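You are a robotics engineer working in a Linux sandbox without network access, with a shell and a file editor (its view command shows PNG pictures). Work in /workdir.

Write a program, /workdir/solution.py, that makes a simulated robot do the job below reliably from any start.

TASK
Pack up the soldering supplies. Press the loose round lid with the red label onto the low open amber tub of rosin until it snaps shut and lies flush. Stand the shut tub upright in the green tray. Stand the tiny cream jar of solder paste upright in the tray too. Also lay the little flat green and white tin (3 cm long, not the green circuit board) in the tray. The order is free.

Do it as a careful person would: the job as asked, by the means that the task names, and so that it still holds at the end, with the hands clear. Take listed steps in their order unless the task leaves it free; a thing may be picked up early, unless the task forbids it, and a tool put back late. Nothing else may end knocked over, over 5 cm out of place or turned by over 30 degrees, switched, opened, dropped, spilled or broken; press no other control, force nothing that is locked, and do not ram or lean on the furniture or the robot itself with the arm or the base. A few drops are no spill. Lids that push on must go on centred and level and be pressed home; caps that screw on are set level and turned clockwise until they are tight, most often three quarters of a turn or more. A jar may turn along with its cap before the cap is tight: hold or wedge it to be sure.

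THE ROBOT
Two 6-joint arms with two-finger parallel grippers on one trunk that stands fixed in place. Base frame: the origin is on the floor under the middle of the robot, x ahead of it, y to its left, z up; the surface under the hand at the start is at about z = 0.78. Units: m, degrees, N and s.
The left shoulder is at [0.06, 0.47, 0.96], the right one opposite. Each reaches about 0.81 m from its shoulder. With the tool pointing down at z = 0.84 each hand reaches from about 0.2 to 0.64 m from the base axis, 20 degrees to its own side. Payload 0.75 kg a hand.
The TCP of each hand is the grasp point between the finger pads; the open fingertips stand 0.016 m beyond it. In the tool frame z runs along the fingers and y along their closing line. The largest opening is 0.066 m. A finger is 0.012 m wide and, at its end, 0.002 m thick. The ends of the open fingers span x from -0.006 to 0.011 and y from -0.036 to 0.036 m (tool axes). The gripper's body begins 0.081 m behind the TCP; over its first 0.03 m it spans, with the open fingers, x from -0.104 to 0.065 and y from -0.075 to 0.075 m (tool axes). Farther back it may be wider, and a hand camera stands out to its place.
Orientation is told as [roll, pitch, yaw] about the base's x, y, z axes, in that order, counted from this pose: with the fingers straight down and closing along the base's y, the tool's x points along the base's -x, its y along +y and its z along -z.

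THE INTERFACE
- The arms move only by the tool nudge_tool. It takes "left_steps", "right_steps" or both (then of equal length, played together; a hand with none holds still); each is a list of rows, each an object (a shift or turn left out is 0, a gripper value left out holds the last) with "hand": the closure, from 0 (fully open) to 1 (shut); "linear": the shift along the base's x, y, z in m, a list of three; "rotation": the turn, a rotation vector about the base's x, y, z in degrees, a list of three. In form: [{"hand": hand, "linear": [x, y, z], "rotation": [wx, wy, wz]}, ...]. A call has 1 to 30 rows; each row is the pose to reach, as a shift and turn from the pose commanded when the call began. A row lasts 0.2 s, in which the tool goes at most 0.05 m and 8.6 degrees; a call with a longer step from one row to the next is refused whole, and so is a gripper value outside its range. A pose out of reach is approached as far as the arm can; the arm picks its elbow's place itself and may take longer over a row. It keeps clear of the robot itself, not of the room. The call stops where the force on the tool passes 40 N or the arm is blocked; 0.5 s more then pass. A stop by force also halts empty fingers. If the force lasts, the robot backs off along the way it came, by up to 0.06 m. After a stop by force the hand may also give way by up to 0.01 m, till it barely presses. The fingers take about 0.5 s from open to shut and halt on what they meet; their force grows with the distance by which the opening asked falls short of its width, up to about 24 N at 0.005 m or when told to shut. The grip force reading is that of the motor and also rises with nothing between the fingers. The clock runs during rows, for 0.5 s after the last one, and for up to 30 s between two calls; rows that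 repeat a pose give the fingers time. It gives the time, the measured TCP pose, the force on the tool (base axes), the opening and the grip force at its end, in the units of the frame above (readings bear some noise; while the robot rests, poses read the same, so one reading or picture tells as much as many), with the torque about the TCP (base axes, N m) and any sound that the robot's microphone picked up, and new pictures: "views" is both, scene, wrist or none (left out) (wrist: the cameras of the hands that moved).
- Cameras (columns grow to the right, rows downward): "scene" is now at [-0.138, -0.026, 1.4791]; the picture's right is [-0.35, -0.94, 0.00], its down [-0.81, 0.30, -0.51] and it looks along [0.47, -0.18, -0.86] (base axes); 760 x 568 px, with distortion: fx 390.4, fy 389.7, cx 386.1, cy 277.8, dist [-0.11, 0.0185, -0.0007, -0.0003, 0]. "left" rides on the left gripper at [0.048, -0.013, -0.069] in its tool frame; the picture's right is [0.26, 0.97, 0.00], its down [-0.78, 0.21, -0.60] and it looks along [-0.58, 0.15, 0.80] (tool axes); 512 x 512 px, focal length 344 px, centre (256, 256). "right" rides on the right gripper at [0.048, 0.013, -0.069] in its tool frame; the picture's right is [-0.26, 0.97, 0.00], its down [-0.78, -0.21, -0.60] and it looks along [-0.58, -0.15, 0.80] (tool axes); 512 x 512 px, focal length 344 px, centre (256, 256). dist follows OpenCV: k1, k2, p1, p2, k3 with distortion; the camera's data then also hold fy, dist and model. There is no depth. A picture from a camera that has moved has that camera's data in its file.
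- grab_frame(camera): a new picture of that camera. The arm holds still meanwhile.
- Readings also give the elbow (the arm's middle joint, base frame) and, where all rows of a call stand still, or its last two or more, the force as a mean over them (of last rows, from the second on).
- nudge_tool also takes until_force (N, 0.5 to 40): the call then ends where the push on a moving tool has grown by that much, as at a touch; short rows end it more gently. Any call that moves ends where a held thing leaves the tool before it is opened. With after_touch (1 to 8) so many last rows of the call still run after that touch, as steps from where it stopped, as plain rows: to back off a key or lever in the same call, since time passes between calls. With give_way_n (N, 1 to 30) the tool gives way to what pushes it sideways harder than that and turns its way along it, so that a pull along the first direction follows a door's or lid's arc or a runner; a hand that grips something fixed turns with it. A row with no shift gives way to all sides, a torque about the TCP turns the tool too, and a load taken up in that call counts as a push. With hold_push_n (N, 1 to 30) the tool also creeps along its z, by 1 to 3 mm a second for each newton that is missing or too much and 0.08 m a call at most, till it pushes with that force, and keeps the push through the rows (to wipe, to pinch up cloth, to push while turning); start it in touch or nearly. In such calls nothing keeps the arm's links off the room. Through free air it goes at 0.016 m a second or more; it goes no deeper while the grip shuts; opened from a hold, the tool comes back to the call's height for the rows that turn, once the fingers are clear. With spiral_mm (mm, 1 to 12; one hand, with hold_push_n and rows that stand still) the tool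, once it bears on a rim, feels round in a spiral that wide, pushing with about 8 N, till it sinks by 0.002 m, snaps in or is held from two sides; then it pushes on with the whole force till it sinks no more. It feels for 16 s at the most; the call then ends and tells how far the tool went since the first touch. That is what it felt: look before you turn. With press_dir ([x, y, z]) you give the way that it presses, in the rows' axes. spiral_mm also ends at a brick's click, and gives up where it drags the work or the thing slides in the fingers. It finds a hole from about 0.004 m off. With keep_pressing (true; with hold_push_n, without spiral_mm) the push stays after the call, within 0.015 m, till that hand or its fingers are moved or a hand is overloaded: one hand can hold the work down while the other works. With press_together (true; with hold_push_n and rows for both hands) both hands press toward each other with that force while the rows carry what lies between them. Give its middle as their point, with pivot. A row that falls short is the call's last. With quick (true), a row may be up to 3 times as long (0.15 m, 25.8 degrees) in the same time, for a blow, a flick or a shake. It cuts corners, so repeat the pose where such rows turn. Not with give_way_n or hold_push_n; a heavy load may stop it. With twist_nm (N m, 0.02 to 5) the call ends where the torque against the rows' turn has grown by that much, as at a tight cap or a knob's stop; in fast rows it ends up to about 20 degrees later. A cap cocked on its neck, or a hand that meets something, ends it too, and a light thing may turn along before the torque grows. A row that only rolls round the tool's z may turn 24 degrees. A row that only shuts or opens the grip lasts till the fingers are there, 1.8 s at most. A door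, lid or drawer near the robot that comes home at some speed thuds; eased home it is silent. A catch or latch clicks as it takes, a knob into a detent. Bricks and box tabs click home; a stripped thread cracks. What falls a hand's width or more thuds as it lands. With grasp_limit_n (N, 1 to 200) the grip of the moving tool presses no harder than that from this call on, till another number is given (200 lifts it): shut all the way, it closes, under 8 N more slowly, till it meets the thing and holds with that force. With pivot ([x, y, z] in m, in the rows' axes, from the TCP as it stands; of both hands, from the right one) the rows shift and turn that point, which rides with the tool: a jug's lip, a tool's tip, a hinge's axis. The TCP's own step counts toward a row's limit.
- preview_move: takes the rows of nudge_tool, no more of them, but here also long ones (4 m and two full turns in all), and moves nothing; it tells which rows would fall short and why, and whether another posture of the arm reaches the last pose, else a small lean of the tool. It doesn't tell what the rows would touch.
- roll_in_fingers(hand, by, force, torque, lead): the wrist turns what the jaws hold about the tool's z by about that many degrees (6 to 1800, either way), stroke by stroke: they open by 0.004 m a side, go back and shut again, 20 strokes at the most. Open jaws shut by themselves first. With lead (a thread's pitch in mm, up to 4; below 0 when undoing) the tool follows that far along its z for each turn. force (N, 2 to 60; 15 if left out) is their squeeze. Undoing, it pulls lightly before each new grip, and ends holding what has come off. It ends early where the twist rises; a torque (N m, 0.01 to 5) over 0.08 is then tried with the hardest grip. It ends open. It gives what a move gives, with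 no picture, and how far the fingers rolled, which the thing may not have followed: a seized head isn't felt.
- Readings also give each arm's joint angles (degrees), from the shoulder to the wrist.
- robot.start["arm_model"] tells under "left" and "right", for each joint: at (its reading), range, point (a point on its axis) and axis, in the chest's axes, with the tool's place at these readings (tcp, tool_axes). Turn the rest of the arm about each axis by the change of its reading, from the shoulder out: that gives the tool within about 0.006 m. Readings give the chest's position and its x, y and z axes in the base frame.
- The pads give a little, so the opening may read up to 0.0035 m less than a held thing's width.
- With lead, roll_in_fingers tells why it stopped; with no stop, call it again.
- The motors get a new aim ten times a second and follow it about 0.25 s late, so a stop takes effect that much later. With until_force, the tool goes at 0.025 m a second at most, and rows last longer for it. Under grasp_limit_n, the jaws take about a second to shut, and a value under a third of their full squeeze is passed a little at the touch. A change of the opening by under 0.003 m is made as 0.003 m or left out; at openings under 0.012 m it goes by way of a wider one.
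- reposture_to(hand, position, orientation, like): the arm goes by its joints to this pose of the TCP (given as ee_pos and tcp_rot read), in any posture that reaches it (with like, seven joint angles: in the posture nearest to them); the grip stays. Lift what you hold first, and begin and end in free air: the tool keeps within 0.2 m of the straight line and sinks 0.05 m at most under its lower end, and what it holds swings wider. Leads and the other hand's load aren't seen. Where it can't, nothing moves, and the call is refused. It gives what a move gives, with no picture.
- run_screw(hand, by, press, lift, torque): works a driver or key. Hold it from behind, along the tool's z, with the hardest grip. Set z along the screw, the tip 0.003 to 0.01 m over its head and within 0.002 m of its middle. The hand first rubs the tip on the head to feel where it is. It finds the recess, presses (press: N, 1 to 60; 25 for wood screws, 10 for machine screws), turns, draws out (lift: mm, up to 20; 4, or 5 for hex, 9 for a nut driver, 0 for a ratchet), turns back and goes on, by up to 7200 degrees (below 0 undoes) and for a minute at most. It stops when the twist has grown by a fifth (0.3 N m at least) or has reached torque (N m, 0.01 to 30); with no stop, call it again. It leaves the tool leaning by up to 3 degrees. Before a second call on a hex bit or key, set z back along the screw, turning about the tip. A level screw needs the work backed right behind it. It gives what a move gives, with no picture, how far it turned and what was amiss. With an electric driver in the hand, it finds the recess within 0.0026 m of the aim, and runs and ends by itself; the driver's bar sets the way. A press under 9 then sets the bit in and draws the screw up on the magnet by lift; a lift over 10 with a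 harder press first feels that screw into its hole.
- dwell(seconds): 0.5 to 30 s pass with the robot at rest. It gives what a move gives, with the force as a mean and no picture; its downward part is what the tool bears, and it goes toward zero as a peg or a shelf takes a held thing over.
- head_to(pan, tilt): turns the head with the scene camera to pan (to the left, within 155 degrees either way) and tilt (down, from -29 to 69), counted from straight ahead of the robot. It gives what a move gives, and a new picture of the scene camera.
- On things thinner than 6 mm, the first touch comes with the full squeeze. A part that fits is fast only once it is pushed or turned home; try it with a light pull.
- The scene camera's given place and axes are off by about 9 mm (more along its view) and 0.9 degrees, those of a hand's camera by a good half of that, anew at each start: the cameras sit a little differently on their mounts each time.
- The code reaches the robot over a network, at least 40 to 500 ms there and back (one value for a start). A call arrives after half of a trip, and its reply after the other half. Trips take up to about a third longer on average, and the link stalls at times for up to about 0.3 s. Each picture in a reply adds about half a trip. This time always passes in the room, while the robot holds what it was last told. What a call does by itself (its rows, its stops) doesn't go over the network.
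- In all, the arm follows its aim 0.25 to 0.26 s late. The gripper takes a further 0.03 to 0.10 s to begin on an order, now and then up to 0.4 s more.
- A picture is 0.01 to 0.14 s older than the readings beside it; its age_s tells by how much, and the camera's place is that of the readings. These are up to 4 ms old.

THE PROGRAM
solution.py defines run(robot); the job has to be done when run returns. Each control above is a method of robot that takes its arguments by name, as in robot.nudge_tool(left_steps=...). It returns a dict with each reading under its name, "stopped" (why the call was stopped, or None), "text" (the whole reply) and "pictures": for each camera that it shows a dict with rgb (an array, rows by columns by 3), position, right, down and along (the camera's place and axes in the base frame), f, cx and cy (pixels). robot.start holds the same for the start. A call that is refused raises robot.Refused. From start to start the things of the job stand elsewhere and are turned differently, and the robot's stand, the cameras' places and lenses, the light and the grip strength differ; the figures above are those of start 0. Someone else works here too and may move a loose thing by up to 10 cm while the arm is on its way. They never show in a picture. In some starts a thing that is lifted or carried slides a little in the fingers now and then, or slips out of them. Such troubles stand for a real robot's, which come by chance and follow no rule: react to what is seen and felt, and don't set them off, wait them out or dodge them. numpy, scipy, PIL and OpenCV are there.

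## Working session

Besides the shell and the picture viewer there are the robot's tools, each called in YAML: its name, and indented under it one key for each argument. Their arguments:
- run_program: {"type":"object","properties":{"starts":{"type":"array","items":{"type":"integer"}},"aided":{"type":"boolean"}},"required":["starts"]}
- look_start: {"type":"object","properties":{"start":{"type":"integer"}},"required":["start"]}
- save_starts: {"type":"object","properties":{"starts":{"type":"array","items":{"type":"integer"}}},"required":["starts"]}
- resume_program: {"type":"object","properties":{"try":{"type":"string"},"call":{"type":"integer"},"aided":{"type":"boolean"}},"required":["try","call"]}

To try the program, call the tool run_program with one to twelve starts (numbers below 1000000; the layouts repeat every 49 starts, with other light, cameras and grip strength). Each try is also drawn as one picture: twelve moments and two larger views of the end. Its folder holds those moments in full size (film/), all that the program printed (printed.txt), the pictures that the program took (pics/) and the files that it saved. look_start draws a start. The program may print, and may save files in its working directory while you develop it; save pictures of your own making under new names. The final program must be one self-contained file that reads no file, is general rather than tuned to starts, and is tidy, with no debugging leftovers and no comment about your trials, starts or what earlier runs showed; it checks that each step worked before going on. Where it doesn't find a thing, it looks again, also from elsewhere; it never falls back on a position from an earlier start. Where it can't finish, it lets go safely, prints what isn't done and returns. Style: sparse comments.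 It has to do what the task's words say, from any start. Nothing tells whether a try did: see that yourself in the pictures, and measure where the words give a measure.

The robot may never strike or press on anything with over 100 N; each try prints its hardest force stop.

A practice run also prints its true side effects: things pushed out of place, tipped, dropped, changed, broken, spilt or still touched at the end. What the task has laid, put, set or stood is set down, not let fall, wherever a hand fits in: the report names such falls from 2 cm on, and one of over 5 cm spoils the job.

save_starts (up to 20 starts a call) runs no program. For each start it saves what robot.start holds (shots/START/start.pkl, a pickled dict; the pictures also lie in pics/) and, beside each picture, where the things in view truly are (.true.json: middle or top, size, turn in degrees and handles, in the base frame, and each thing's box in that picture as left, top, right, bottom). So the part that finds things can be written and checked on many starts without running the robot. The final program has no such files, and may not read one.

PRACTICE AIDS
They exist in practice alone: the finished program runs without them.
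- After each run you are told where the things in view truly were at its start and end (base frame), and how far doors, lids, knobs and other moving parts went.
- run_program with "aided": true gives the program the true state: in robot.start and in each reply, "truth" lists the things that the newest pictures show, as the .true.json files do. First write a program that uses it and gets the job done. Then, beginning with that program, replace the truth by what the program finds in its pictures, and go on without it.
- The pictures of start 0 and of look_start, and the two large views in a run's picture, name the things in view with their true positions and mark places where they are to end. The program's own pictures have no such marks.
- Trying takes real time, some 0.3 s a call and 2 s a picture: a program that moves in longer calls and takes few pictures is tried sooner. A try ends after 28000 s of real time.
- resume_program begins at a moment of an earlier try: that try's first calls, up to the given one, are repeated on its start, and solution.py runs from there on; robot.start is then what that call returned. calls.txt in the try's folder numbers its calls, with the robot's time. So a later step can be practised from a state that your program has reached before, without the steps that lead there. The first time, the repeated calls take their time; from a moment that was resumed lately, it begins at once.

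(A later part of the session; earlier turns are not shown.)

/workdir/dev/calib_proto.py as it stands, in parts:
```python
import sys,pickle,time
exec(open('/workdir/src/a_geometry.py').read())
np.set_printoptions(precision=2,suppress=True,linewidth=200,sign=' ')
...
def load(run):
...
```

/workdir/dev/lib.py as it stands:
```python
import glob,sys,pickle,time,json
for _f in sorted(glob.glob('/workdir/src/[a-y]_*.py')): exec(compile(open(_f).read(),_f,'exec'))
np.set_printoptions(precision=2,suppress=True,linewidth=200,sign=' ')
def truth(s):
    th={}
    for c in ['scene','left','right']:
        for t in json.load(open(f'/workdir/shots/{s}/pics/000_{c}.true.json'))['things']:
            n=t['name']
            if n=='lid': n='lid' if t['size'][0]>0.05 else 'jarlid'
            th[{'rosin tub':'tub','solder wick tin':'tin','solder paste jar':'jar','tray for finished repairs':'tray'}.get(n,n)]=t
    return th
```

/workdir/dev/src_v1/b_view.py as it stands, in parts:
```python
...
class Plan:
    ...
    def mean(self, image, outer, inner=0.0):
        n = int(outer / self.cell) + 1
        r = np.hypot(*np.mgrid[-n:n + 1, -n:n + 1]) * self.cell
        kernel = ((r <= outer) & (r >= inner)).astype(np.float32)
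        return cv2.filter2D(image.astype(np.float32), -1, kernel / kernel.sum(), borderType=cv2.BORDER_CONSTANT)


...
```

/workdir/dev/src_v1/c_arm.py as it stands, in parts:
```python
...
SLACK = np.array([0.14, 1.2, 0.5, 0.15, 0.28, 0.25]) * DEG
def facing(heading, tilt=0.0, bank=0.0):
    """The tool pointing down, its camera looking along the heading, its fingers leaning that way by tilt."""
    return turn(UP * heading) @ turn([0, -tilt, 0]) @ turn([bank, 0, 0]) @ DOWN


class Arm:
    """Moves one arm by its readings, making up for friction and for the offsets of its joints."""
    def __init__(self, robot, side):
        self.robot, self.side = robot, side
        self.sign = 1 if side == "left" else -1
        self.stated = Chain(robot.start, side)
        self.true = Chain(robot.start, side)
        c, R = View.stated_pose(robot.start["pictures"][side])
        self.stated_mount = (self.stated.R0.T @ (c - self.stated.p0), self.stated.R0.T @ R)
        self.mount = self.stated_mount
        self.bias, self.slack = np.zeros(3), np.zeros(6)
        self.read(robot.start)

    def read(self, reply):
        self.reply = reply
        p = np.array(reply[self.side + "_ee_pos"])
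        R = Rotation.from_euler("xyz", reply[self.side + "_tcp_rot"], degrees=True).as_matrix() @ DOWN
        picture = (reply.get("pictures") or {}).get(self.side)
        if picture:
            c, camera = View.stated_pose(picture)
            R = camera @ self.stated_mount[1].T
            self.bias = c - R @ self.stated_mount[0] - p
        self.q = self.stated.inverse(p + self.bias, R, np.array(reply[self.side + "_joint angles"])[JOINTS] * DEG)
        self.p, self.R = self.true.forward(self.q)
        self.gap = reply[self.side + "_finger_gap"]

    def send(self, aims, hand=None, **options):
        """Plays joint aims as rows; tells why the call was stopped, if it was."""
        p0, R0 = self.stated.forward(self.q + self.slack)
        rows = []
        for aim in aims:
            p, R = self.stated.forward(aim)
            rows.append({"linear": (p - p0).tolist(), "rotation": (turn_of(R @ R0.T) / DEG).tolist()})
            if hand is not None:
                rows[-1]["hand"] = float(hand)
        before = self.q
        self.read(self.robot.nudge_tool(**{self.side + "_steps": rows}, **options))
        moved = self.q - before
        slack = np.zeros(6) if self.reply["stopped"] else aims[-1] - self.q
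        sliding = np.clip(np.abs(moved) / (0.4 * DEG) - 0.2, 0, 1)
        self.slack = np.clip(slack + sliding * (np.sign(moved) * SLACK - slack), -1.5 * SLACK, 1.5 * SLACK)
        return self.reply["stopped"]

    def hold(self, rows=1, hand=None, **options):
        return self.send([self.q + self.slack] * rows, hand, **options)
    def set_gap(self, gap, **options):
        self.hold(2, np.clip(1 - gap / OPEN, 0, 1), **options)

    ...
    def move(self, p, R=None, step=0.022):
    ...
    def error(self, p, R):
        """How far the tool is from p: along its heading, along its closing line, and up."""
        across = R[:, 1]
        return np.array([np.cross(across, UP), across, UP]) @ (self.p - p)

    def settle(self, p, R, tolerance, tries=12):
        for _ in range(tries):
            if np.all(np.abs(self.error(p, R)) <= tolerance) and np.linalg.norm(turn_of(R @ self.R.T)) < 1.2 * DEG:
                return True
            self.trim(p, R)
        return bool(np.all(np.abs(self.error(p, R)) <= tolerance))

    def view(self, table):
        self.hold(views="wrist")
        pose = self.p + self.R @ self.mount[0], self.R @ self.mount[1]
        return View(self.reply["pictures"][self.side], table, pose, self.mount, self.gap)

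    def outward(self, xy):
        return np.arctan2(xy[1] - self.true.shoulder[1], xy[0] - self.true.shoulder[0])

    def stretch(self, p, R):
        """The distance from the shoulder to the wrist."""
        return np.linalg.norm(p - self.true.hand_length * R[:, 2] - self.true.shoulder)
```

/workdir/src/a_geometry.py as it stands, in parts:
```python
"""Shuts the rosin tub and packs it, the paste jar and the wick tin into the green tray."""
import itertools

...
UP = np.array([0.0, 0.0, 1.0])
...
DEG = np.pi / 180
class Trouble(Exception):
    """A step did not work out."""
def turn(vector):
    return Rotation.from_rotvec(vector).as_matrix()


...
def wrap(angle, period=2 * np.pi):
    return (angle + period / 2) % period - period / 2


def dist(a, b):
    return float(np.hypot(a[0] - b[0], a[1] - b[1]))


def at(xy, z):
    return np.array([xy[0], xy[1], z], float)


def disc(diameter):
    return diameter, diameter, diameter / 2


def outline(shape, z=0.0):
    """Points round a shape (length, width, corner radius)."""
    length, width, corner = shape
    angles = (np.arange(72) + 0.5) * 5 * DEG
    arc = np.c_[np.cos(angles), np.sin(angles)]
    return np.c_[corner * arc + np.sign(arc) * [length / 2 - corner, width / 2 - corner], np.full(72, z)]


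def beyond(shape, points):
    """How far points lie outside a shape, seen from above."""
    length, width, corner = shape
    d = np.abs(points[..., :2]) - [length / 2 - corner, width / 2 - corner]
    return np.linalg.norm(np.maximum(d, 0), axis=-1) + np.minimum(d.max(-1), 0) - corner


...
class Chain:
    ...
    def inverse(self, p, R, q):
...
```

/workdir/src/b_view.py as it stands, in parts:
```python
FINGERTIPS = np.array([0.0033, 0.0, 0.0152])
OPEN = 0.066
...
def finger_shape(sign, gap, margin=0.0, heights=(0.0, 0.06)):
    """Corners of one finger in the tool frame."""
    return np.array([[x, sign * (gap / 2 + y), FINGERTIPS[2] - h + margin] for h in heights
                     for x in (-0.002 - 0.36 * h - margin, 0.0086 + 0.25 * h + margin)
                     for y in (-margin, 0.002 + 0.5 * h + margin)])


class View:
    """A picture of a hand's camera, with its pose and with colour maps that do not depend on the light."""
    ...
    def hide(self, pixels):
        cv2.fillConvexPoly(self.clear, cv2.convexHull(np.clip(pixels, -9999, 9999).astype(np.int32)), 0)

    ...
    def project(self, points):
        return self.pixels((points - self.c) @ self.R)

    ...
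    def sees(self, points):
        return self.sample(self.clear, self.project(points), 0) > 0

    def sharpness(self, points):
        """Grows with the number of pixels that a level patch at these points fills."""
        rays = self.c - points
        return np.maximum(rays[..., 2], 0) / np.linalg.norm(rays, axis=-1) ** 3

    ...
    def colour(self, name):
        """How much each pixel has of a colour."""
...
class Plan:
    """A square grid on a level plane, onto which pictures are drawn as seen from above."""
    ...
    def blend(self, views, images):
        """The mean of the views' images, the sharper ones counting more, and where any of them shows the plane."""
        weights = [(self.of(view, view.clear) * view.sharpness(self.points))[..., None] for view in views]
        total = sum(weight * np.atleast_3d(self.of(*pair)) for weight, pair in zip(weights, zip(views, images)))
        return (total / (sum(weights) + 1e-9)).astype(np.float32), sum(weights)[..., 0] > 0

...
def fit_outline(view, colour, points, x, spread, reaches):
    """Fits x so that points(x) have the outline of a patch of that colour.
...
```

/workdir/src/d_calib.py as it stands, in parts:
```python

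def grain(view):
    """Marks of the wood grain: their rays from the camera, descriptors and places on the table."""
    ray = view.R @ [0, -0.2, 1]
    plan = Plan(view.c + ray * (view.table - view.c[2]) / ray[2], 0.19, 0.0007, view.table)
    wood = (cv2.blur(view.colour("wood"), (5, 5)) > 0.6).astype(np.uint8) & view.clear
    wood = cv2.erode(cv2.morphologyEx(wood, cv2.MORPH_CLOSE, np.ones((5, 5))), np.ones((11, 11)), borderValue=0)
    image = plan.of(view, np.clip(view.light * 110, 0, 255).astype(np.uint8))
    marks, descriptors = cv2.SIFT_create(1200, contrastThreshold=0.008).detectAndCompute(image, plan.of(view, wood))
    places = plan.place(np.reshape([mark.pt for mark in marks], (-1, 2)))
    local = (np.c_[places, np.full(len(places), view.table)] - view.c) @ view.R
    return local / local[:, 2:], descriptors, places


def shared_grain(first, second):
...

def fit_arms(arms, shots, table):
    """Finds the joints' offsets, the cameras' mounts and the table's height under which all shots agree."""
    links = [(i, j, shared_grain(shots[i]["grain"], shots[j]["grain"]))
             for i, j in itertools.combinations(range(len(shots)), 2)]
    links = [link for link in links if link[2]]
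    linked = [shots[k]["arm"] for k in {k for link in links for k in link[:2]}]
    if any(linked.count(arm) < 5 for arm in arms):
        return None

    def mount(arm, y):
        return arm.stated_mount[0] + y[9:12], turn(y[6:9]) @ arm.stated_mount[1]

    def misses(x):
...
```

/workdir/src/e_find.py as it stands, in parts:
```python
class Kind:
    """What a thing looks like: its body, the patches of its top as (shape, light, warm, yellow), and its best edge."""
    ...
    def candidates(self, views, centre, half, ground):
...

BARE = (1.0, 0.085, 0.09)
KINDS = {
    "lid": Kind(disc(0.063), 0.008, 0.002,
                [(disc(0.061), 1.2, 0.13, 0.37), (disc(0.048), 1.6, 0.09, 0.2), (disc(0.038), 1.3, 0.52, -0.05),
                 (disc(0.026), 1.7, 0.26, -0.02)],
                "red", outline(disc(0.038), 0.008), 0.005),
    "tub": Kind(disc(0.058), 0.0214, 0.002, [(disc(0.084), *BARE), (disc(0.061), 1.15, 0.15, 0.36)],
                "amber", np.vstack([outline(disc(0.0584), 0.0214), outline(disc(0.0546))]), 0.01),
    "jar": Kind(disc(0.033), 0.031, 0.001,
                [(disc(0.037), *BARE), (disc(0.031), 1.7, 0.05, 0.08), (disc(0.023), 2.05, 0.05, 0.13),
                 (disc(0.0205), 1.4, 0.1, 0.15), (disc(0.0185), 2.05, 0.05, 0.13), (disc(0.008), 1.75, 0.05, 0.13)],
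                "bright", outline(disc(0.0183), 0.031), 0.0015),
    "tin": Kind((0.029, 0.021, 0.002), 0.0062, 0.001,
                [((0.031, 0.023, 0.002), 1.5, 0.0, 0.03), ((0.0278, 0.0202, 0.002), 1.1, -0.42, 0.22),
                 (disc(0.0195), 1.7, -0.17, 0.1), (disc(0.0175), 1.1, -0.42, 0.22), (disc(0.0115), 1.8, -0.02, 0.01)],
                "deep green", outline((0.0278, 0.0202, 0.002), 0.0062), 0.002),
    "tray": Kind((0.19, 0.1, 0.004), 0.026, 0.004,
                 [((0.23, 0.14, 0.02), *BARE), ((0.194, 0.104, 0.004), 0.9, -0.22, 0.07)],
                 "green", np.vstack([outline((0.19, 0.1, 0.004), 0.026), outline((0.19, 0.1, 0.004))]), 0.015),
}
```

View /tmp/a.png

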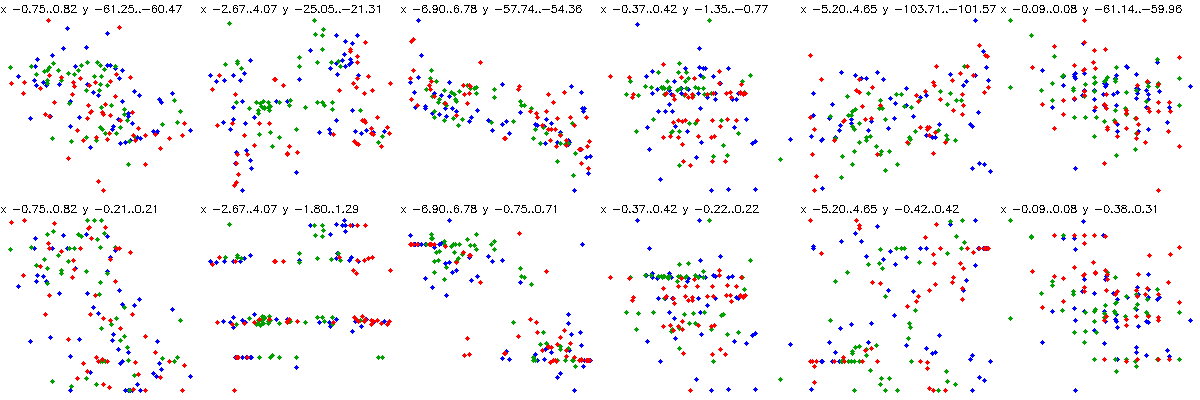

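```bash
cd /workdir/dev && cat > t3.py <<'EOF'
from lib import *
L=pickle.load(open('../runs/012_start66/log.pkl','rb'))
cmd=np.cumsum([l['aim']-(l['q0']+l['s0']) for l in L],0)
q=np.array([l['q'] for l in L]);W=np.array([l['w'] for l in L]);s=np.array([l['s'] for l in L])
lead=(cmd-q)/DEG
g=np.arange(len(L))//49
for k in range(3):
    m=(g==k)
    for j in (0,1,2,4):
        A=np.c_[W[m],np.ones(m.sum())];c=np.linalg.lstsq(A,lead[m,j],rcond=None)[0]
        print(k,j,'std',round(lead[m,j].std(),2),'res',round((lead[m,j]-A@c).std(),2),'vs slack est',round((lead[m,j]-s[m,j]/DEG).std(),2))
for l,d in list(zip(L,lead-lead[49:98].mean(0)))[49:80]: print(l['tag'],'lead',d[[0,1,2,4]],'s',l['s'][[0,1,2,4]]/DEG,'dq',(l['q']-l['q0'])[[0,1,2,4]]/DEG,l['w'][:3])
EOF
python3 t3.py
```

```text
0 0 std 0.14 res 0.11 vs slack est 0.07
0 1 std 0.87 res 0.21 vs slack est 0.25
0 2 std 0.56 res 0.41 vs slack est 0.42
0 4 std 0.42 res 0.3 vs slack est 0.25
1 0 std 0.13 res 0.08 vs slack est 0.05
1 1 std 0.7 res 0.18 vs slack est 0.14
1 2 std 0.47 res 0.28 vs slack est 0.23
1 4 std 0.31 res 0.23 vs slack est 0.19
2 0 std 0.15 res 0.14 vs slack est 0.1
2 1 std 0.8 res 0.17 vs slack est 0.22
2 2 std 0.57 res 0.31 vs slack est 0.39
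2 4 std 0.4 res 0.26 vs slack est 0.24
move lead [-0.17 -0.88  0.67 -0.66] s [-0.14 -1.2   0.5  -0.28] dq [ -9.4  -13.04  22.79  -9.85] [ 11.2 -15.9  -0.6]
move lead [-0.14  1.53 -0.22  0.22] s [-0.14  1.21  0.5  -0.28] dq [-1.09  0.2   1.12 -1.32] [-1.2  1.2  4.5]
trim lead [ 0.08  0.69 -1.    0.42] s [ 0.08  0.69 -0.5   0.28] dq [ 0.06  0.23 -0.92  1.08] [-6.6  9.9 -4. ]
trim lead [-0.08  0.57 -0.65  0.25] s [-0.08  0.56 -0.5   0.25] dq [-0.06  0.04 -0.65  0.42] [-8.9 10.6 -4. ]
trim lead [ 0.14  0.61 -0.13  0.2 ] s [ 0.14  0.61  0.5   0.21] dq [ 0.   -0.05  0.61 -0.07] [ 6.8 -6.3  4.2]
hold lead [ 0.12  0.65 -0.26  0.31] s [ 0.12  0.65  0.38  0.27] dq [ 0.01 -0.03  0.14 -0.1 ] [ 5.9 -6.6  3.3]
hold lead [ 0.11  0.53 -0.15  0.21] s [ 0.11  0.59  0.41  0.18] dq [ 0.02  0.12 -0.12  0.09] [ 5.3 -6.1  3. ]
move lead [ 0.1  -1.1  -0.34  0.22] s [ 0.14 -1.2  -0.5   0.28] dq [ 1.8  -0.78 -1.56  0.73] [-0.8  2.  -8.7]
trim lead [-0.06 -0.39  0.17  0.11] s [-0.04 -0.54  0.5  -0.28] dq [-0.11 -0.11  1.27 -0.76] [  7.4 -13.2  -0.6]
trim lead [ 0.14 -0.39 -0.63  0.3 ] s [ 0.17 -0.54 -0.36  0.21] dq [ 0.01 -0.   -0.2   0.4 ] [-2.3  3.9 -6.2]
trim lead [ 0.15 -0.32  0.01  0.12] s [ 0.18 -0.47  0.35 -0.28] dq [ 0.05 -0.07  0.2  -0.53] [ 11.1 -14.    0.6]
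hold lead [ 0.06 -0.34 -0.12  0.17] s [ 0.09 -0.49  0.25 -0.23] dq [ 0.09  0.02  0.13 -0.05] [ 10.4 -13.    1.7]
hold lead [ 0.05 -0.3  -0.17  0.19] s [ 0.08 -0.46  0.2  -0.21] dq [ 0.01 -0.04  0.06 -0.02] [  8.8 -12.7   0. ]
move lead [-0.02  1.6  -1.26  0.73] s [-0.14  1.2  -0.5   0.31] dq [-0.57  1.   -0.67  0.26] [-11.8  13.9  -1.2]
trim lead [ 0.07  0.76 -0.53 -0.07] s [ 0.05  0.69 -0.5  -0.42] dq [ 0.3   0.23 -0.49 -0.15] [-3.4  6.2  0.4]
trim lead [-0.2   0.69  0.2   0.39] s [-0.21  0.61  0.35  0.2 ] dq [-0.02 -0.01  0.26  0.35] [ 4.2 -7.1  1.7]
trim lead [-0.12  0.66 -0.46 -0.2 ] s [-0.13  0.58 -0.37 -0.39] dq [-0.19  0.02 -0.22 -0.  ] [-8.1  9.  -1.8]
hold lead [-0.04  0.66 -0.44 -0.14] s [-0.05  0.59 -0.35 -0.33] dq [-0.09 -0.01 -0.03 -0.07] [-5.8  7.4 -0.9]
hold lead [-0.05  0.58 -0.3  -0.19] s [-0.06  0.51 -0.25 -0.38] dq [ 0.01  0.08 -0.13  0.05] [-5.9  7.9  0.5]
move lead [-0.15 -0.81  0.24  0.35] s [-0.14 -1.2   0.5   0.16] dq [-0.84 -1.43  1.15  0.07] [  7.9 -10.9  -3.7]
trim lead [ 0.03 -0.22  0.31 -0.34] s [ 0.03 -0.61  0.55 -0.42] dq [-0.11  0.01  0.21 -0.22] [  9.5 -12.8   2.8]
trim lead [ 0.15 -0.16  0.29 -0.5 ] s [ 0.14 -0.55  0.52 -0.42] dq [ 0.05 -0.05  0.09 -0.15] [ 1.7 -2.1 -0.8]
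trim lead [ 0.12  1.38 -0.83  0.38] s [ 0.11  1.1  -0.55  0.42] dq [ 0.06  0.29 -0.26  0.18] [-10.   15.1  -2.3]
hold lead [ 0.1   1.26 -0.63  0.3 ] s [ 0.1   1.   -0.4   0.34] dq [ 0.01  0.12 -0.2   0.08] [-8.8 13.8 -2.4]
hold lead [ 0.09  1.28 -0.64  0.39] s [ 0.09  1.02 -0.4   0.41] dq [ 0.01 -0.02  0.   -0.09] [-8.3 12.1 -2. ]
move lead [-0.03 -0.93  0.45 -0.39] s [ 0.14 -1.2   0.5  -0.28] dq [ 1.42 -0.6   2.16 -1.46] [ 11.6 -15.5   0.2]
trim lead [-0.31 -0.29  0.36 -0.28] s [-0.14 -0.56  0.45 -0.2 ] dq [-0.13 -0.04  0.26 -0.21] [ 3.6 -6.2 -1.9]
trim lead [-0.17 -0.28  0.12 -0.19] s [-0.03 -0.55  0.21 -0.11] dq [-0.18 -0.01  0.04 -0.03] [-2.3  2.5 -3.9]
trim lead [ 0.09 -0.21  0.06 -0.09] s [ 0.21 -0.48  0.15 -0.03] dq [ 0.01 -0.06  0.06 -0.1 ] [-2.8  4.  -4.4]
hold lead [ 0.09 -0.22  0.13 -0.15] s [ 0.21 -0.49  0.22 -0.09] dq [-0.    0.   -0.07  0.06] [-1.7  2.7 -3.4]
hold lead [ 0.16 -0.21  0.2  -0.23] s [ 0.21 -0.48  0.29 -0.17] dq [-0.06 -0.01 -0.07  0.08] [-1.2  2.3 -3.8]
```

```bash
cd /workdir/dev && cat > t4.py <<'EOF'
from lib import *
table,D=pickle.load(open('../runs/009_start14/log.pkl','rb'))
d=[d for d in D if d[1]=='left'][0];mount=d[4];k=KINDS['tub']
R=facing(0);v=View(d[2],table,d[3],mount,0.0605);clear=v.clear.copy()
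for h in (0.012,0.03):
  print('h',h,'cols: side offset -60..60')
  for out in (-0.07,-0.05,-0.02,0,0.015,0.025,0.035,0.045):
    row=[]
    for side in np.arange(-0.06,0.061,0.02):
        lid=np.array([0.4+out,side,table+0.0214+h]);p=lid+[0,0,0.0017]-R@FINGERTIPS
        v.c,v.R=p+R@mount[0],R@mount[1];v.clear=clear.copy()
        v.hide(v.project(np.vstack([outline(disc(0.065),0),outline(disc(0.065),0.008)])+lid))
        pts=k.edge+[0.4,0,table];px=v.project(pts);hull=cv2.convexHull(px.astype(np.float32),returnPoints=False).ravel()
        n=k.edge[hull]*[1,1,0];n/=np.linalg.norm(n,axis=1)[:,None]
        ok=v.sees(pts[hull]+0.002*n)&v.sees(pts[hull]-0.002*n)
        I=n[ok,:2].T@n[ok,:2]/len(hull)
        # bias from a radius error of 1
        b=np.linalg.solve(I+1e-6*np.eye(2),n[ok,:2].sum(0)/len(hull))
        row.append(f'{ok.mean():.2f}/{np.linalg.eigvalsh(I)[0]:.2f}/{np.linalg.norm(b):.1f}')
    print(f'{out:6.3f}',*row)
EOF
python3 t4.py
```

```text
h 0.012 cols: side offset -60..60
-0.070 0.36/0.12/1.2 0.43/0.19/1.3 0.59/0.25/1.2 0.64/0.25/1.1 0.45/0.19/1.1 0.31/0.09/1.2 0.26/0.04/1.1
-0.050 0.24/0.04/1.1 0.36/0.13/1.2 0.50/0.24/1.3 0.57/0.25/1.2 0.35/0.12/1.2 0.26/0.05/1.1 0.12/0.01/1.0
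-0.020 0.34/0.05/1.1 0.22/0.02/2.4 0.14/0.01/1.0 0.00/0.00/0.0 0.12/0.01/1.6 0.30/0.03/0.4 0.23/0.04/1.1
 0.000 0.23/0.05/1.3 0.36/0.11/1.1 0.26/0.05/1.1 0.00/0.00/0.0 0.30/0.07/1.1 0.41/0.15/1.2 0.28/0.06/1.1
 0.015 0.24/0.03/0.9 0.49/0.21/1.3 0.50/0.24/1.3 0.44/0.19/1.3 0.33/0.11/1.5 0.32/0.06/1.7 0.16/0.01/1.0
 0.025 0.32/0.05/0.8 0.43/0.09/1.1 0.46/0.14/1.2 0.32/0.05/1.8 0.31/0.03/1.2 0.28/0.02/0.4 0.28/0.08/1.3
 0.035 0.54/0.26/1.3 0.35/0.07/1.6 0.38/0.07/0.6 0.29/0.02/0.3 0.29/0.03/1.7 0.35/0.09/1.3 0.36/0.12/1.2
 0.045 0.41/0.15/1.2 0.34/0.14/1.4 0.29/0.06/1.6 0.28/0.04/2.0 0.28/0.07/1.8 0.35/0.14/1.3 0.31/0.08/1.1
h 0.03 cols: side offset -60..60
-0.070 0.30/0.08/1.1 0.43/0.19/1.3 0.59/0.25/1.2 0.57/0.25/1.2 0.39/0.15/1.2 0.30/0.08/1.1 0.16/0.01/1.0
-0.050 0.24/0.04/1.1 0.28/0.07/1.1 0.39/0.15/1.2 0.34/0.11/1.2 0.24/0.04/1.1 0.18/0.02/1.1 0.12/0.01/1.0
-0.020 0.30/0.05/0.8 0.16/0.04/1.7 0.00/0.00/0.0 0.00/0.00/0.0 0.05/0.00/1.0 0.26/0.04/1.0 0.34/0.10/1.2
 0.000 0.47/0.22/1.3 0.38/0.13/1.2 0.26/0.05/1.1 0.11/0.00/1.0 0.36/0.12/1.2 0.46/0.20/1.3 0.39/0.13/1.1
 0.015 0.42/0.09/1.2 0.57/0.25/1.2 0.50/0.24/1.3 0.46/0.21/1.3 0.39/0.11/1.4 0.38/0.07/1.4 0.30/0.04/1.6
 0.025 0.53/0.11/0.7 0.69/0.27/1.0 0.43/0.13/1.2 0.33/0.05/1.8 0.33/0.04/0.8 0.36/0.06/0.8 0.50/0.24/1.3
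 0.035 0.51/0.19/1.3 0.41/0.07/1.0 0.38/0.06/0.5 0.31/0.02/0.5 0.31/0.04/1.7 0.36/0.10/1.4 0.43/0.18/1.3
 0.045 0.46/0.20/1.2 0.39/0.13/1.5 0.35/0.07/1.3 0.29/0.05/1.9 0.28/0.07/1.8 0.42/0.18/1.3 0.36/0.12/1.2
```

```bash
cd /workdir && python3 - <<'EOF'
s=open('src/c_arm.py').read()
s=s.replace("""        self.bias, self.slack = np.zeros(3), np.zeros(6)
""","""        self.bias, self.slack = np.zeros(3), np.zeros(6)
        self.load, self.heard = None, ""
""")
s=s.replace("""        self.gap = reply[self.side + "_finger_gap"]
""","""        self.gap = reply[self.side + "_finger_gap"]
        self.heard += str(reply.get("heard") or "")
""")
s=s.replace("""        return self.reply["stopped"]

    def hold(""","""        if self.load and self.gap < self.load.kind.body[1] - 0.012:
            name, self.load = self.load.name, None
            raise Trouble(f"the {name} has left the fingers")
        return self.reply["stopped"]

    def hold(""")
s=s.replace("""    def view(self, table):
        self.hold(views="wrist")
        pose = self.p + self.R @ self.mount[0], self.R @ self.mount[1]
        return View(self.reply["pictures"][self.side], table, pose, self.mount, self.gap)
""","""    def go(self, p, R, tolerance=0.003, step=0.022):
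        self.move(p, R, step)
        return self.settle(p, R, tolerance)

    def rise(self, z):
        if self.p[2] < z - 0.003:
            self.go(at(self.p, z), self.R, step=0.005 if z - self.p[2] < 0.06 else 0.012)

    def view(self, table):
        self.hold(views="wrist")
        pose = self.p + self.R @ self.mount[0], self.R @ self.mount[1]
        return View(self.reply["pictures"][self.side], table, pose, self.mount, self.gap)

    def carried(self):
        \"\"\"The load, which is kept in the tool's frame, in the base frame.\"\"\"
        return Thing(self.load.name, self.p + self.R @ self.load.p, self.R @ self.load.R)

    def carry(self, thing):
        self.load = Thing(thing.name, self.R.T @ (thing.p - self.p), self.R.T @ thing.R)

    def distance(self, xy):
        return dist(xy, self.true.shoulder)
""")
open('src/c_arm.py','w').write(s)
s=open('src/d_calib.py').read()
s=s.replace('''def fit_arms(arms, shots, table):
    """Finds the joints' offsets, the cameras' mounts and the table's height under which all shots agree."""
    links = [(i, j, shared_grain(shots[i]["grain"], shots[j]["grain"]))
             for i, j in itertools.combinations(range(len(shots)), 2)]
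''','''def fit_arms(arms, shots, table):
    """Finds the joints' offsets, the cameras' mounts and the table's height under which all shots agree."""
    marks = [grain(shot.view) for shot in shots]
    links = [(i, j, shared_grain(marks[i], marks[j])) for i, j in itertools.combinations(range(len(shots)), 2)]
''')
for k in ('arm','q','view'):
    s=s.replace(f'shot["{k}"]',f'shot.{k}').replace(f'shots[k]["{k}"]',f'shots[k].{k}').replace(f'shots[0]["{k}"]',f'shots[0].{k}')
s=s.replace('''

def grain(view):''','''

Shot = collections.namedtuple("Shot", "arm q view")


def grain(view):''',1)
open('src/d_calib.py','w').write(s)
s=open('src/a_geometry.py').read()
s=s.replace("import itertools","import collections\nimport itertools")
open('src/a_geometry.py','w').write(s)

s=open('src/e_find.py').read()
i=s.index('BARE = ')
s=s[:i]+'''BARE = (1.0, 0.085, 0.09)
LID_TOP = [(disc(0.061), 1.2, 0.13, 0.37), (disc(0.048), 1.6, 0.09, 0.2), (disc(0.038), 1.3, 0.52, -0.05),
           (disc(0.026), 1.7, 0.26, -0.02)]
TIN_FACE, TRAY = (0.0278, 0.0202, 0.002), (0.19, 0.1, 0.004)
TRAY_FLOOR, TRAY_WALL = 0.004, 0.003
KINDS = {
    "lid": Kind(disc(0.063), 0.008, 0.002, LID_TOP, "red", outline(disc(0.038), 0.008), 0.005),
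    "shut tub": Kind(disc(0.063), 0.024, 0.002, LID_TOP, "red", outline(disc(0.038), 0.024), 0.005),
    "tub": Kind(disc(0.058), 0.0214, 0.002, [(disc(0.084), *BARE), (disc(0.061), 1.15, 0.15, 0.36)],
                "amber", np.vstack([outline(disc(0.0584), 0.0214), outline(disc(0.0546))]), 0.01),
    "jar": Kind(disc(0.033), 0.031, 0.001,
                [(disc(0.037), *BARE), (disc(0.031), 1.7, 0.05, 0.08), (disc(0.023), 2.05, 0.05, 0.13),
                 (disc(0.0205), 1.4, 0.1, 0.15), (disc(0.0185), 2.05, 0.05, 0.13), (disc(0.008), 1.75, 0.05, 0.13)],
                "bright", outline(disc(0.0183), 0.031), 0.0015),
    "tin": Kind((0.029, 0.021, 0.002), 0.0062, 0.001,
                [((0.031, 0.023, 0.002), 1.5, 0.0, 0.03), (TIN_FACE, 1.1, -0.42, 0.22),
                 (disc(0.0195), 1.7, -0.17, 0.1), (disc(0.0175), 1.1, -0.42, 0.22), (disc(0.0115), 1.8, -0.02, 0.01)],
                "deep green", outline(TIN_FACE, 0.0062), 0.002),
    "tray": Kind(TRAY, 0.026, 0.004, [((0.23, 0.14, 0.02), *BARE), ((0.194, 0.104, 0.004), 0.9, -0.22, 0.07)],
                 "green", np.vstack([outline(TRAY, 0.026), outline(TRAY)]), 0.015),
}


class Thing:
    """A thing of the job, by the middle of its foot and its axes."""

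    def __init__(self, name, p, R):
        self.name, self.kind, self.p, self.R = name, KINDS[name], p, R
        self.yaw = np.arctan2(R[1, 0], R[0, 0])
        self.lean = np.arccos(min(1.0, R[2, 2]))
        self.top = p[2] + self.kind.height

    def hull(self, margin=0.0):
        shape = np.array(self.kind.body) + [2 * margin, 2 * margin, margin]
        return np.vstack([outline(shape, -margin), outline(shape, self.kind.height + margin)]) @ self.R.T + self.p

    def outside(self, points):
        return beyond(self.kind.body, (points - self.p) @ turn(UP * self.yaw))

    def measured(self, view, free=False):
        """The pose near this one that the view shows, and how well it fits; a pose that is not free only slides."""
        def axes(x):
            return turn([x[4], x[5], 0]) @ turn(UP * x[3]) @ self.R

        kind, fixed = self.kind, 1e-7
        spread = [0.01, 0.01, 0.01 if free else fixed, fixed if kind.round else 0.3] + [0.2 if free else fixed] * 2
        reaches = [kind.reach, max(0.001, kind.reach / 2), max(0.001, kind.reach / 4), 0.001]
        x, agree, visible = fit_outline(view, kind.colour, lambda y: kind.edge @ axes(y).T + y[:3],
                                        np.r_[self.p, 0, 0, 0], spread, reaches)
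        return Thing(self.name, x[:3], axes(x)), agree * (visible > 0.3)
'''
open('src/e_find.py','w').write(s)
EOF
cat > src/f_bench.py <<'EOF'


# Poses to look from, for the left arm: x, y, height; turn from straight out, tilt and bank in degrees.
SURVEY = [(0.26, 0.15, 0.22, 50, -5, 0), (0.36, 0.17, 0.16, -35, 0, 0), (0.42, 0.13, 0.13, 5, 25, 0),
          (0.33, 0.05, 0.17, 30, 10, 15), (0.30, 0.12, 0.12, 0, -10, -12), (0.24, 0.10, 0.2, -15, 0, 0),
          (0.33, 0.24, 0.14, 20, -10, 0)]
OVERVIEW = [(0.36, 0.28, 0.24, -10, -15, 0), (0.40, 0.14, 0.2, 10, -10, 0), (0.25, 0.11, 0.2, 10, -10, 0)]


class Bench:
    """Knows where the things are, and looks for them."""

    def __init__(self, robot):
        self.arms = [Arm(robot, side) for side in ("left", "right")]
        self.table = 0.78
        self.names = ["jar", "tin", "lid", "tub"]
        self.things = {}
        self.overview = []

    def nearest(self, xy):
        return min(self.arms, key=lambda arm: arm.distance(xy))

    def park(self, arm):
        p = np.array([0.33, arm.sign * 0.42, self.table + 0.22])
        if np.linalg.norm(arm.p - p) > 0.03:
            arm.rise(self.table + 0.09)
            arm.move(p, facing(arm.outward(p)))

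    def use(self, arm):
        self.park(self.arms[arm is self.arms[0]])
        arm.rise(self.table + 0.08)

    def tour(self, poses, shift=0.0):
        shots = []
        for arm in self.arms:
            self.use(arm)
            for x, y, height, yaw, tilt, bank in poses:
                p = np.array([x + shift, arm.sign * (y + shift), self.table + height])
                arm.move(p, facing(arm.outward(p) + arm.sign * yaw * DEG, tilt * DEG, arm.sign * bank * DEG))
                view = arm.view(self.table)
                shots.append(Shot(arm, arm.q, view))
        return shots

    def calibrate(self):
        shots = []
        for shift in (0.0, 0.03, 0.06):
            shots += self.tour(SURVEY, shift)
            table = fit_arms(self.arms, shots, self.table)
            if table:
                self.table = table
                return
        raise Trouble("the hands' cameras do not show enough of the table")

    def in_tray(self, p):
        return "tray" in self.things and self.things["tray"].outside(p) < -0.008

    def ground(self, p):
        return self.table + TRAY_FLOOR * self.in_tray(p)

    def find(self, name, views, centre, half):
        """Searches the views for a thing and measures it; it stands level unless they clearly show otherwise."""
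        kind = KINDS[name]
        level = self.table if name == "tray" or half > 0.2 else self.ground(centre)
        for likeness, p, yaw in kind.candidates(views, centre, half, level):
            if likeness < (0.6 if name == "jar" else 0.45):
                break
            guess = Thing(name, p if name == "tray" else at(p, self.ground(p)), turn(UP * yaw))
            edge = kind.edge @ guess.R.T + guess.p
            for view in sorted(views, key=lambda v: -v.sharpness(p) * v.sees(edge).mean() ** 6)[:3]:
                thing, agree = guess.measured(view)
                other, better = thing.measured(view, free=name != "tray")
                if better > agree + 0.2 and (abs(other.p[2] - thing.p[2]) > 0.003 or other.lean > 6 * DEG):
                    thing, agree = other, better
                if agree > 0.65:
                    return thing
        return None

    def note(self, thing):
        if thing.name == "tray":
            known = self.things.get("tray")
            way = known.yaw if known else self.nearest(thing.p).outward(thing.p)
            thing = Thing("tray", thing.p, turn(UP * (way + wrap(thing.yaw - way, np.pi))))
        self.things[thing.name] = thing
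        return thing

    def look_at(self, arm, name, half=0.12):
        thing = self.find(name, [arm.view(self.table)], self.things[name].p, half)
        if not thing:
            raise Trouble(f"the {name} is not where it was")
        return self.note(thing)

    def look_in_tray(self):
        """Measures the tray and gives the names of the things in it."""
        tray = self.things["tray"]
        arm = self.nearest(tray.p)
        self.use(arm)
        views = []
        for yaw in (-0.5, 0.5):
            R = facing(arm.outward(tray.p) + yaw, -8 * DEG)
            arm.move(at(tray.p, self.table + 0.17) + 0.035 * R[:, 0], R)
            views.append(arm.view(self.table))
        tray = self.note(self.find("tray", views, tray.p, 0.2) or tray)
        found = [self.find(name, views, tray.p, 0.12) for name in self.names]
        return [self.note(thing).name for thing in found if thing and self.in_tray(thing.p)]

    def look_over(self):
        """Finds all things anew, from more places where one is missing."""
        missing = ["tray"] + self.names
        for poses in (OVERVIEW, SURVEY):
            self.overview = [shot.view for shot in self.tour(poses)]
            for name in list(missing):
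                thing = self.find(name, self.overview, (0.42, -0.04), 0.34)
                if thing:
                    missing.remove(self.note(thing).name)
            if "tray" not in missing and (missing or any(self.in_tray(self.things[n].p) for n in self.names)):
                missing = [name for name in missing if name not in self.look_in_tray()]
            if not missing:
                break
        for name in missing:
            self.things.pop(name, None)
EOF
cat > src/g_job.py <<'EOF'


GRIP_HEIGHT = {"lid": 0.0015, "tin": 0.001, "tub": 0.006, "shut tub": 0.008, "jar": 0.012}
SLOTS = {"jar": -0.063, "tin": -0.018, "shut tub": 0.046}
EASY_REACH = 0.545
HAND_BODY = np.array([[x, y, z] for x, z, half in ((0.04, -0.052, 0.035), (0.065, -0.081, 0.075))
                      for y in np.linspace(-half, half, 7)])


def hand_points(gap):
    heights = (0.0, 0.008, 0.016, 0.024, 0.034, 0.046)
    corners = np.vstack([finger_shape(sign, gap, 0.0, heights) for sign in (-1, 1)]).reshape(-1, 2, 2, 3)
    return np.vstack([corners.reshape(-1, 3), corners.mean(1).reshape(-1, 3), HAND_BODY])


class Job(Bench):
    """Moves the things."""

    def room(self, points, name, p):
        """How far the points stay from all things but the named one, which stands at p."""
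        gaps = [1.0]
        for thing in self.things.values():
            if thing.name != name and {thing.name, name} != {"lid", "tub"} or dist(thing.p, p) > 0.03:
                outside = thing.outside(points)
                if thing.name == "tray" and self.in_tray(p):
                    outside = -outside - TRAY_WALL
                if thing.name != name:
                    gaps.append(np.maximum(outside, points[:, 2] - thing.top).min())
        return min(gaps)

    def cost(self, arm, p, R, points, name, place):
        askew = abs(wrap(np.arctan2(-R[1, 0], -R[0, 0]) - arm.outward(p)))
        cramped = max(0, 0.009 - self.room(points @ R.T + p, name, place))
        return 400 * max(0, arm.stretch(p, R) - EASY_REACH) + 3 * askew + 50 * (askew > 2) + 2000 * cramped

    def grasp_for(self, arm, thing):
        """The best pose of the tool to take the thing with, and the opening."""
        options = []
        headings = np.arange(4) * 90 * DEG + thing.yaw
        if thing.kind.round:
            headings = arm.outward(thing.p) + (np.arange(-9, 10) * 10 + self.swerve) * DEG
        for k, heading in enumerate(headings):
            gap = min(OPEN, thing.kind.body[1 - k % 2] + 0.014)
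            for tilt in np.array([0, 8, 16, 23, 30]) * DEG:
                R = facing(heading, tilt)
                p = self.grip_place(thing, R)
                options.append((self.cost(arm, p, R, hand_points(gap), thing.name, thing.p) + 15 * tilt, R, gap))
        return min(options, key=lambda option: option[0])[1:]

    @staticmethod
    def grip_place(thing, R):
        return thing.p + UP * (GRIP_HEIGHT[thing.name] + 0.0052 * abs(R[2, 0])) - R @ FINGERTIPS

    def over(self, thing, R, height):
        """The tool drawn back along its fingers until their tips are that high over the thing."""
        depth = thing.kind.height - GRIP_HEIGHT[thing.name] + 0.03 * np.sin(thing.lean)
        return self.grip_place(thing, R) + R[:, 2] * (depth + height) / R[2, 2]

    def pick(self, arm, name):
        self.use(arm)
        arm.set_gap(OPEN)
        thing, before = self.things[name], None
        for _ in range(4):
            R, gap = self.grasp_for(arm, thing)
            arm.move(self.over(thing, R, 0.065), R)
            before, thing = thing, self.look_at(arm, name)
            if dist(before.p, thing.p) < 0.015:
                break
        R, gap = self.grasp_for(arm, thing)
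        arm.set_gap(gap)
        arm.move(self.over(thing, R, 0.04), R)
        arm.go(self.over(thing, R, 0.012), R, step=0.008)
        before, thing = thing, self.look_at(arm, name, 0.05)
        if dist(before.p, thing.p) > 0.01:
            raise Trouble(f"the {name} has moved")
        across = 0.0004 if gap - thing.kind.body[1] < 0.005 else 0.001
        arm.go(self.over(thing, R, 0.004), R, [0.0012, across, 0.0015], 0.004)
        p = self.grip_place(thing, R)
        arm.move(p, R, 0.003)
        arm.settle(p, R, [0.0015, 0.002, 0.0008], 5)
        if arm.p[2] > p[2] + 0.002:
            raise Trouble(f"a finger has come down on the {name}")
        arm.hold(2, hand=1.0)
        if not -0.006 < arm.gap - thing.kind.body[1] < 0.01:
            self.let_go(arm, gap)
            raise Trouble(f"the fingers have missed the {name}")
        centred = thing.p - arm.R[:, 1] * (arm.R[:, 1] @ (thing.p - arm.p))
        arm.carry(Thing(name, centred, thing.R))

    def let_go(self, arm, gap):
        arm.load = None
        arm.set_gap(min(OPEN, gap))

    def look_past_load(self, arm):
        """A view with the load blanked out, after measuring how it sits in the fingers."""
        view = arm.view(self.table)
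        held = arm.carried()
        seen, agree = held.measured(view, free=True)
        if agree > 0.8 and np.linalg.norm(seen.p - held.p) < 0.012:
            arm.carry(seen)
        view.hide(view.project(arm.carried().hull(0.001)))
        return view

    def ferry(self, arm, p, R):
        """Brings the load over the tool's place p, just clear of all things on the way."""
        held = arm.carried()
        way = np.linspace(held.p, p + R @ arm.load.p, 40)
        tops = [thing.top for thing in self.things.values()
                if thing.name != held.name and thing.outside(way).min() < held.kind.body[0] / 2 + 0.02]
        z = max(tops + [self.table + 0.006, held.p[2] - 0.012]) + 0.012 + arm.p[2] - held.p[2]
        arm.rise(z)
        arm.go(at(p, z), R, step=0.012)

    def place_for(self, arm, spots):
        """The best of the spots (place, drawback) for the load: the tool's pose there and the opening to let go."""
        held = arm.carried()
        level = turn(np.cross(held.R[:, 2], UP) * (held.lean > 4 * DEG)) @ arm.R
        gap = min(OPEN, arm.gap + 0.012)
        points = np.vstack([hand_points(gap), arm.load.hull()[:72:3]])
        options = []
        for angle in np.arange(24) * 15 * DEG:
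            R = turn(UP * angle) @ level
            for place, drawback in spots:
                p = place - R @ arm.load.p
                options.append((self.cost(arm, p, R, points, held.name, place) + drawback, p, R, place))
        _, p, R, place = min(options, key=lambda option: option[0])
        if self.room(points @ R.T + p, held.name, place) < -0.001:
            raise Trouble(f"there is no room for the {held.name}")
        return p, R, gap

    def set_down(self, arm, p, R, gap):
        arm.go(p + 0.006 * UP, R, 0.002, 0.005)
        arm.move(p - 0.001 * UP, R, 0.003)
        arm.settle(p - 0.001 * UP, R, [0.004, 0.004, 0.0015], 2)
        if arm.p[2] > p[2] + 0.008:
            raise Trouble(f"the {arm.load.name} has come down on something")
        held = arm.carried()
        thing = self.note(Thing(held.name, at(held.p, self.ground(held.p)), turn(UP * held.yaw)))
        self.let_go(arm, gap)
        arm.rise(self.over(thing, arm.R, 0.015)[2])
        arm.move(self.over(thing, arm.R, 0.03), arm.R, 0.008)
        return self.look_at(arm, thing.name, 0.05)

    def table_spots(self, name):
        """Bare places on the table, with how badly the two arms reach them."""
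        plan = Plan((0.35, 0.0), 0.2, 0.002, self.table)
        wood = plan.blend(self.overview, [view.colour("wood") for view in self.overview])[0]
        bare = cv2.GaussianBlur(wood, (0, 0), 3) > 0.5
        for p, radius in self.vacated:
            bare |= np.linalg.norm(plan.points - p, axis=-1) < radius
        space = cv2.distanceTransform(bare.astype(np.uint8), cv2.DIST_L2, 5) * plan.cell
        radius = KINDS[name].body[0] / 2
        spots = [(p, 300 * max(arm.distance(p) for arm in self.arms) + 1000 * max(0, radius + 0.016 - free))
                 for p, free in zip(plan.points[::4, ::4].reshape(-1, 3), space[::4, ::4].ravel())
                 if free > radius + 0.004 and self.room(p[None], name, p) > radius + 0.008 and not self.in_tray(p)]
        if not spots:
            raise Trouble(f"there is no room on the table for the {name}")
        return sorted(spots, key=lambda spot: spot[1])[:60]

    def hand_over(self, name):
        """Moves a thing to where both arms reach it."""
        arm = self.nearest(self.things[name].p)
        self.pick(arm, name)
        self.put_on_table(arm)

    def put_on_table(self, arm):
        p, R, gap = self.place_for(arm, self.table_spots(arm.load.name))
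        self.ferry(arm, p, R)
        self.set_down(arm, p, R, gap)

    def tray_spots(self, name):
        tray = self.things["tray"]
        return [(tray.p + tray.R @ [SLOTS[name] + x, y, TRAY_FLOOR], 300 * np.hypot(x, y))
                for x in np.arange(-20, 21) * 0.006 for y in (-0.02, -0.008, 0.0, 0.008, 0.02)
                if abs(SLOTS[name] + x) < 0.075]

    def pack(self, name):
        arm = self.nearest(self.things["tray"].p)
        p = self.things[name].p
        if arm.distance(p) > max(0.615, self.nearest(p).distance(p) + 0.01):
            self.hand_over(name)
        self.pick(arm, name)
        p, R, gap = self.place_for(arm, self.tray_spots(name))
        self.ferry(arm, p, R)
        self.set_down(arm, p, R, gap)

    def seat_lid(self, arm):
        """Lowers the held lid onto the tub until its skirt goes over the rim."""
        R = turn(UP * (arm.outward(self.things["tub"].p) - arm.outward(arm.p))) @ arm.R
        for attempt in range(10):
            tub = self.things["tub"]
            aside = -0.015 * R[:, 0] * [1, 1, 0] - 0.02 * arm.sign * R[:, 1]
            self.ferry(arm, at(tub.p, tub.top) + aside - R @ arm.load.p, R)
            tub, agree = tub.measured(self.look_past_load(arm))
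            if agree < 0.7:
                raise Trouble("the tub is not where it was")
            self.note(tub)
            R = turn(np.cross(R @ arm.load.R[:, 2], UP)) @ R
            p = at(tub.p, tub.top) - R @ arm.load.p
            arm.move(p + 0.008 * UP, R, 0.008)
            arm.go(p + 0.003 * UP, R, [0.0005, 0.0005, 0.0012], 0.003)
            arm.move(p - 0.007 * UP, R, 0.002)
            arm.hold(2)
            if arm.carried().p[2] < tub.top - 0.0028:
                return
        raise Trouble("the lid does not go onto the tub")

    def press(self, arm, depths):
        """Pushes down harder and harder until the snap is heard; the arm gives by about a millimetre a newton."""
        p, R, q = arm.p, arm.R, arm.q
        for depth in depths:
            if "snap" in arm.heard:
                break
            aim = arm.true.inverse(p - depth * UP, R, q)
            if arm.send(list(np.linspace(arm.q + arm.slack, aim + np.sign(aim - q) * SLACK, 4)[1:])):
                break
        arm.move(arm.p + 0.0005 * UP, R)
        return "snap" in arm.heard

    def shut(self):
        if max(arm.distance(self.things["tub"].p) for arm in self.arms) > 0.565:
            self.hand_over("tub")
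        arm = self.nearest(self.things["lid"].p)
        self.pick(arm, "lid")
        arm.heard = ""
        self.seat_lid(arm)
        snapped = self.press(arm, (0.005, 0.009, 0.013))
        lid = self.note(arm.carried())
        self.let_go(arm, OPEN)
        arm.rise(self.over(lid, arm.R, 0.015)[2])
        if not snapped:
            raise Trouble("the lid has not snapped shut")
        self.names = ["jar", "tin", "shut tub"]
        del self.things["lid"], self.things["tub"]
        self.note(Thing("shut tub", at(lid.p, self.table), np.eye(3)))
        self.look_at(arm, "shut tub", 0.05)
EOF
cat > src/z_dev.py <<'EOF'


import pickle, time, traceback
np.set_printoptions(precision=1,suppress=True,linewidth=200,sign=' ')
def names(tr):
    th={}
    for t in tr or []:
        n=t['name']
        if n=='lid': n='lid' if t['size'][0]>0.05 else 'jarlid'
        th[{'rosin tub':'tub','solder wick tin':'tin','solder paste jar':'jar','tray for finished repairs':'tray'}.get(n,n)]=t
    return th
LOG=open('trace.txt','w');VIEWS=[];DEPTH=[0];CALLS=[0]
def log(*a): print(' '*DEPTH[0]+f'[{CALLS[0]}]',*a,file=LOG,flush=True)
def fmt(x):
    if isinstance(x,Thing): return f'<{x.name} {x.p*1000} yaw {x.yaw/DEG:.0f} lean {x.lean/DEG:.1f}>'
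    if isinstance(x,Arm): return x.side
    if isinstance(x,View): return f'view{x.k}'
    if isinstance(x,np.ndarray) and x.shape==(3,3): return f'R(h{np.arctan2(-x[1,0],-x[0,0])/DEG:.0f},t{np.arccos(min(1,-x[2,2]))/DEG:.0f})'
    if isinstance(x,np.ndarray): return str(x*1000)
    if isinstance(x,(tuple,list)): return '('+','.join(fmt(y) for y in x[:6])+')'
    if isinstance(x,float): return f'{x:.4g}'
    return str(x)[:40]
def traced(cls,name,enter=False,args=True):
    f=getattr(cls,name)
    def g(self,*a,**k):
        head=f"{name}({', '.join(fmt(x) for x in a) if args else ''}{k or ''})"
        if enter: log(head)
        DEPTH[0]+=1;c=CALLS[0]
        try: r=f(self,*a,**k)
        except Trouble as e: DEPTH[0]-=1;log(head,'TROUBLE',e);raise
        DEPTH[0]-=1
        if cls is Arm:
            extra=f' err {self.error(a[0],a[1])*1000}' if name in('move','settle') else f' p {self.p*1000} gap {self.gap}'
            log(head,r,f'n={CALLS[0]-c}',extra,'F',np.round(self.reply[self.side+'_ft_force']))
        elif not enter or r is not None: log(head,'->',fmt(r))
        return r
    setattr(cls,name,g)
for n in ('pick','ferry','set_down','hand_over','pack','seat_lid','press','shut','look_over','look_in_tray','calibrate'): traced(Job,n,True)
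for n in ('find','grasp_for'): traced(Job,n)
traced(Job,'place_for',args=False);traced(Thing,'measured')
for n in ('move','settle','set_gap'): traced(Arm,n)
_send=Arm.send
def send(self,aims,hand=None,**o):
    CALLS[0]+=1
    try: return _send(self,aims,hand,**o)
    finally:
        r=self.reply
        if r['stopped'] or r.get('heard'): log('!!',r['stopped'],r.get('heard'),self.p*1000,self.gap)
        if hand==1: log('grip',self.gap,self.p*1000)
Arm.send=send
_view=Arm.view
def view(self,table):
    v=_view(self,table);v.k=len(VIEWS);pic=dict(self.reply['pictures'][self.side])
    VIEWS.append((pic,table,(v.c,v.R),self.mount,self.gap,self.side,names(self.reply.get('truth'))));return v
Arm.view=view
_cand=Kind.candidates
def cand(self,*a):
    for c in _cand(self,*a): log('cand',fmt(c));yield c
Kind.candidates=cand
def run(robot):
    try:
        job=Job(robot);job.swerve=0;job.vacated=[]
        job.calibrate();print('table',job.table);job.look_over()
        job.vacated=[(t.p,t.kind.body[1]/2+0.02) for t in job.things.values() if t.name!='tray']
        job.pack('jar');job.pack('tin');job.shut();job.pack('shut tub');print(job.look_in_tray())
    except Exception: print(traceback.format_exc()[-700:])
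    finally: pickle.dump(VIEWS,open('views.pkl','wb'))
EOF
./build.sh dev
```

```text
(no output)
```

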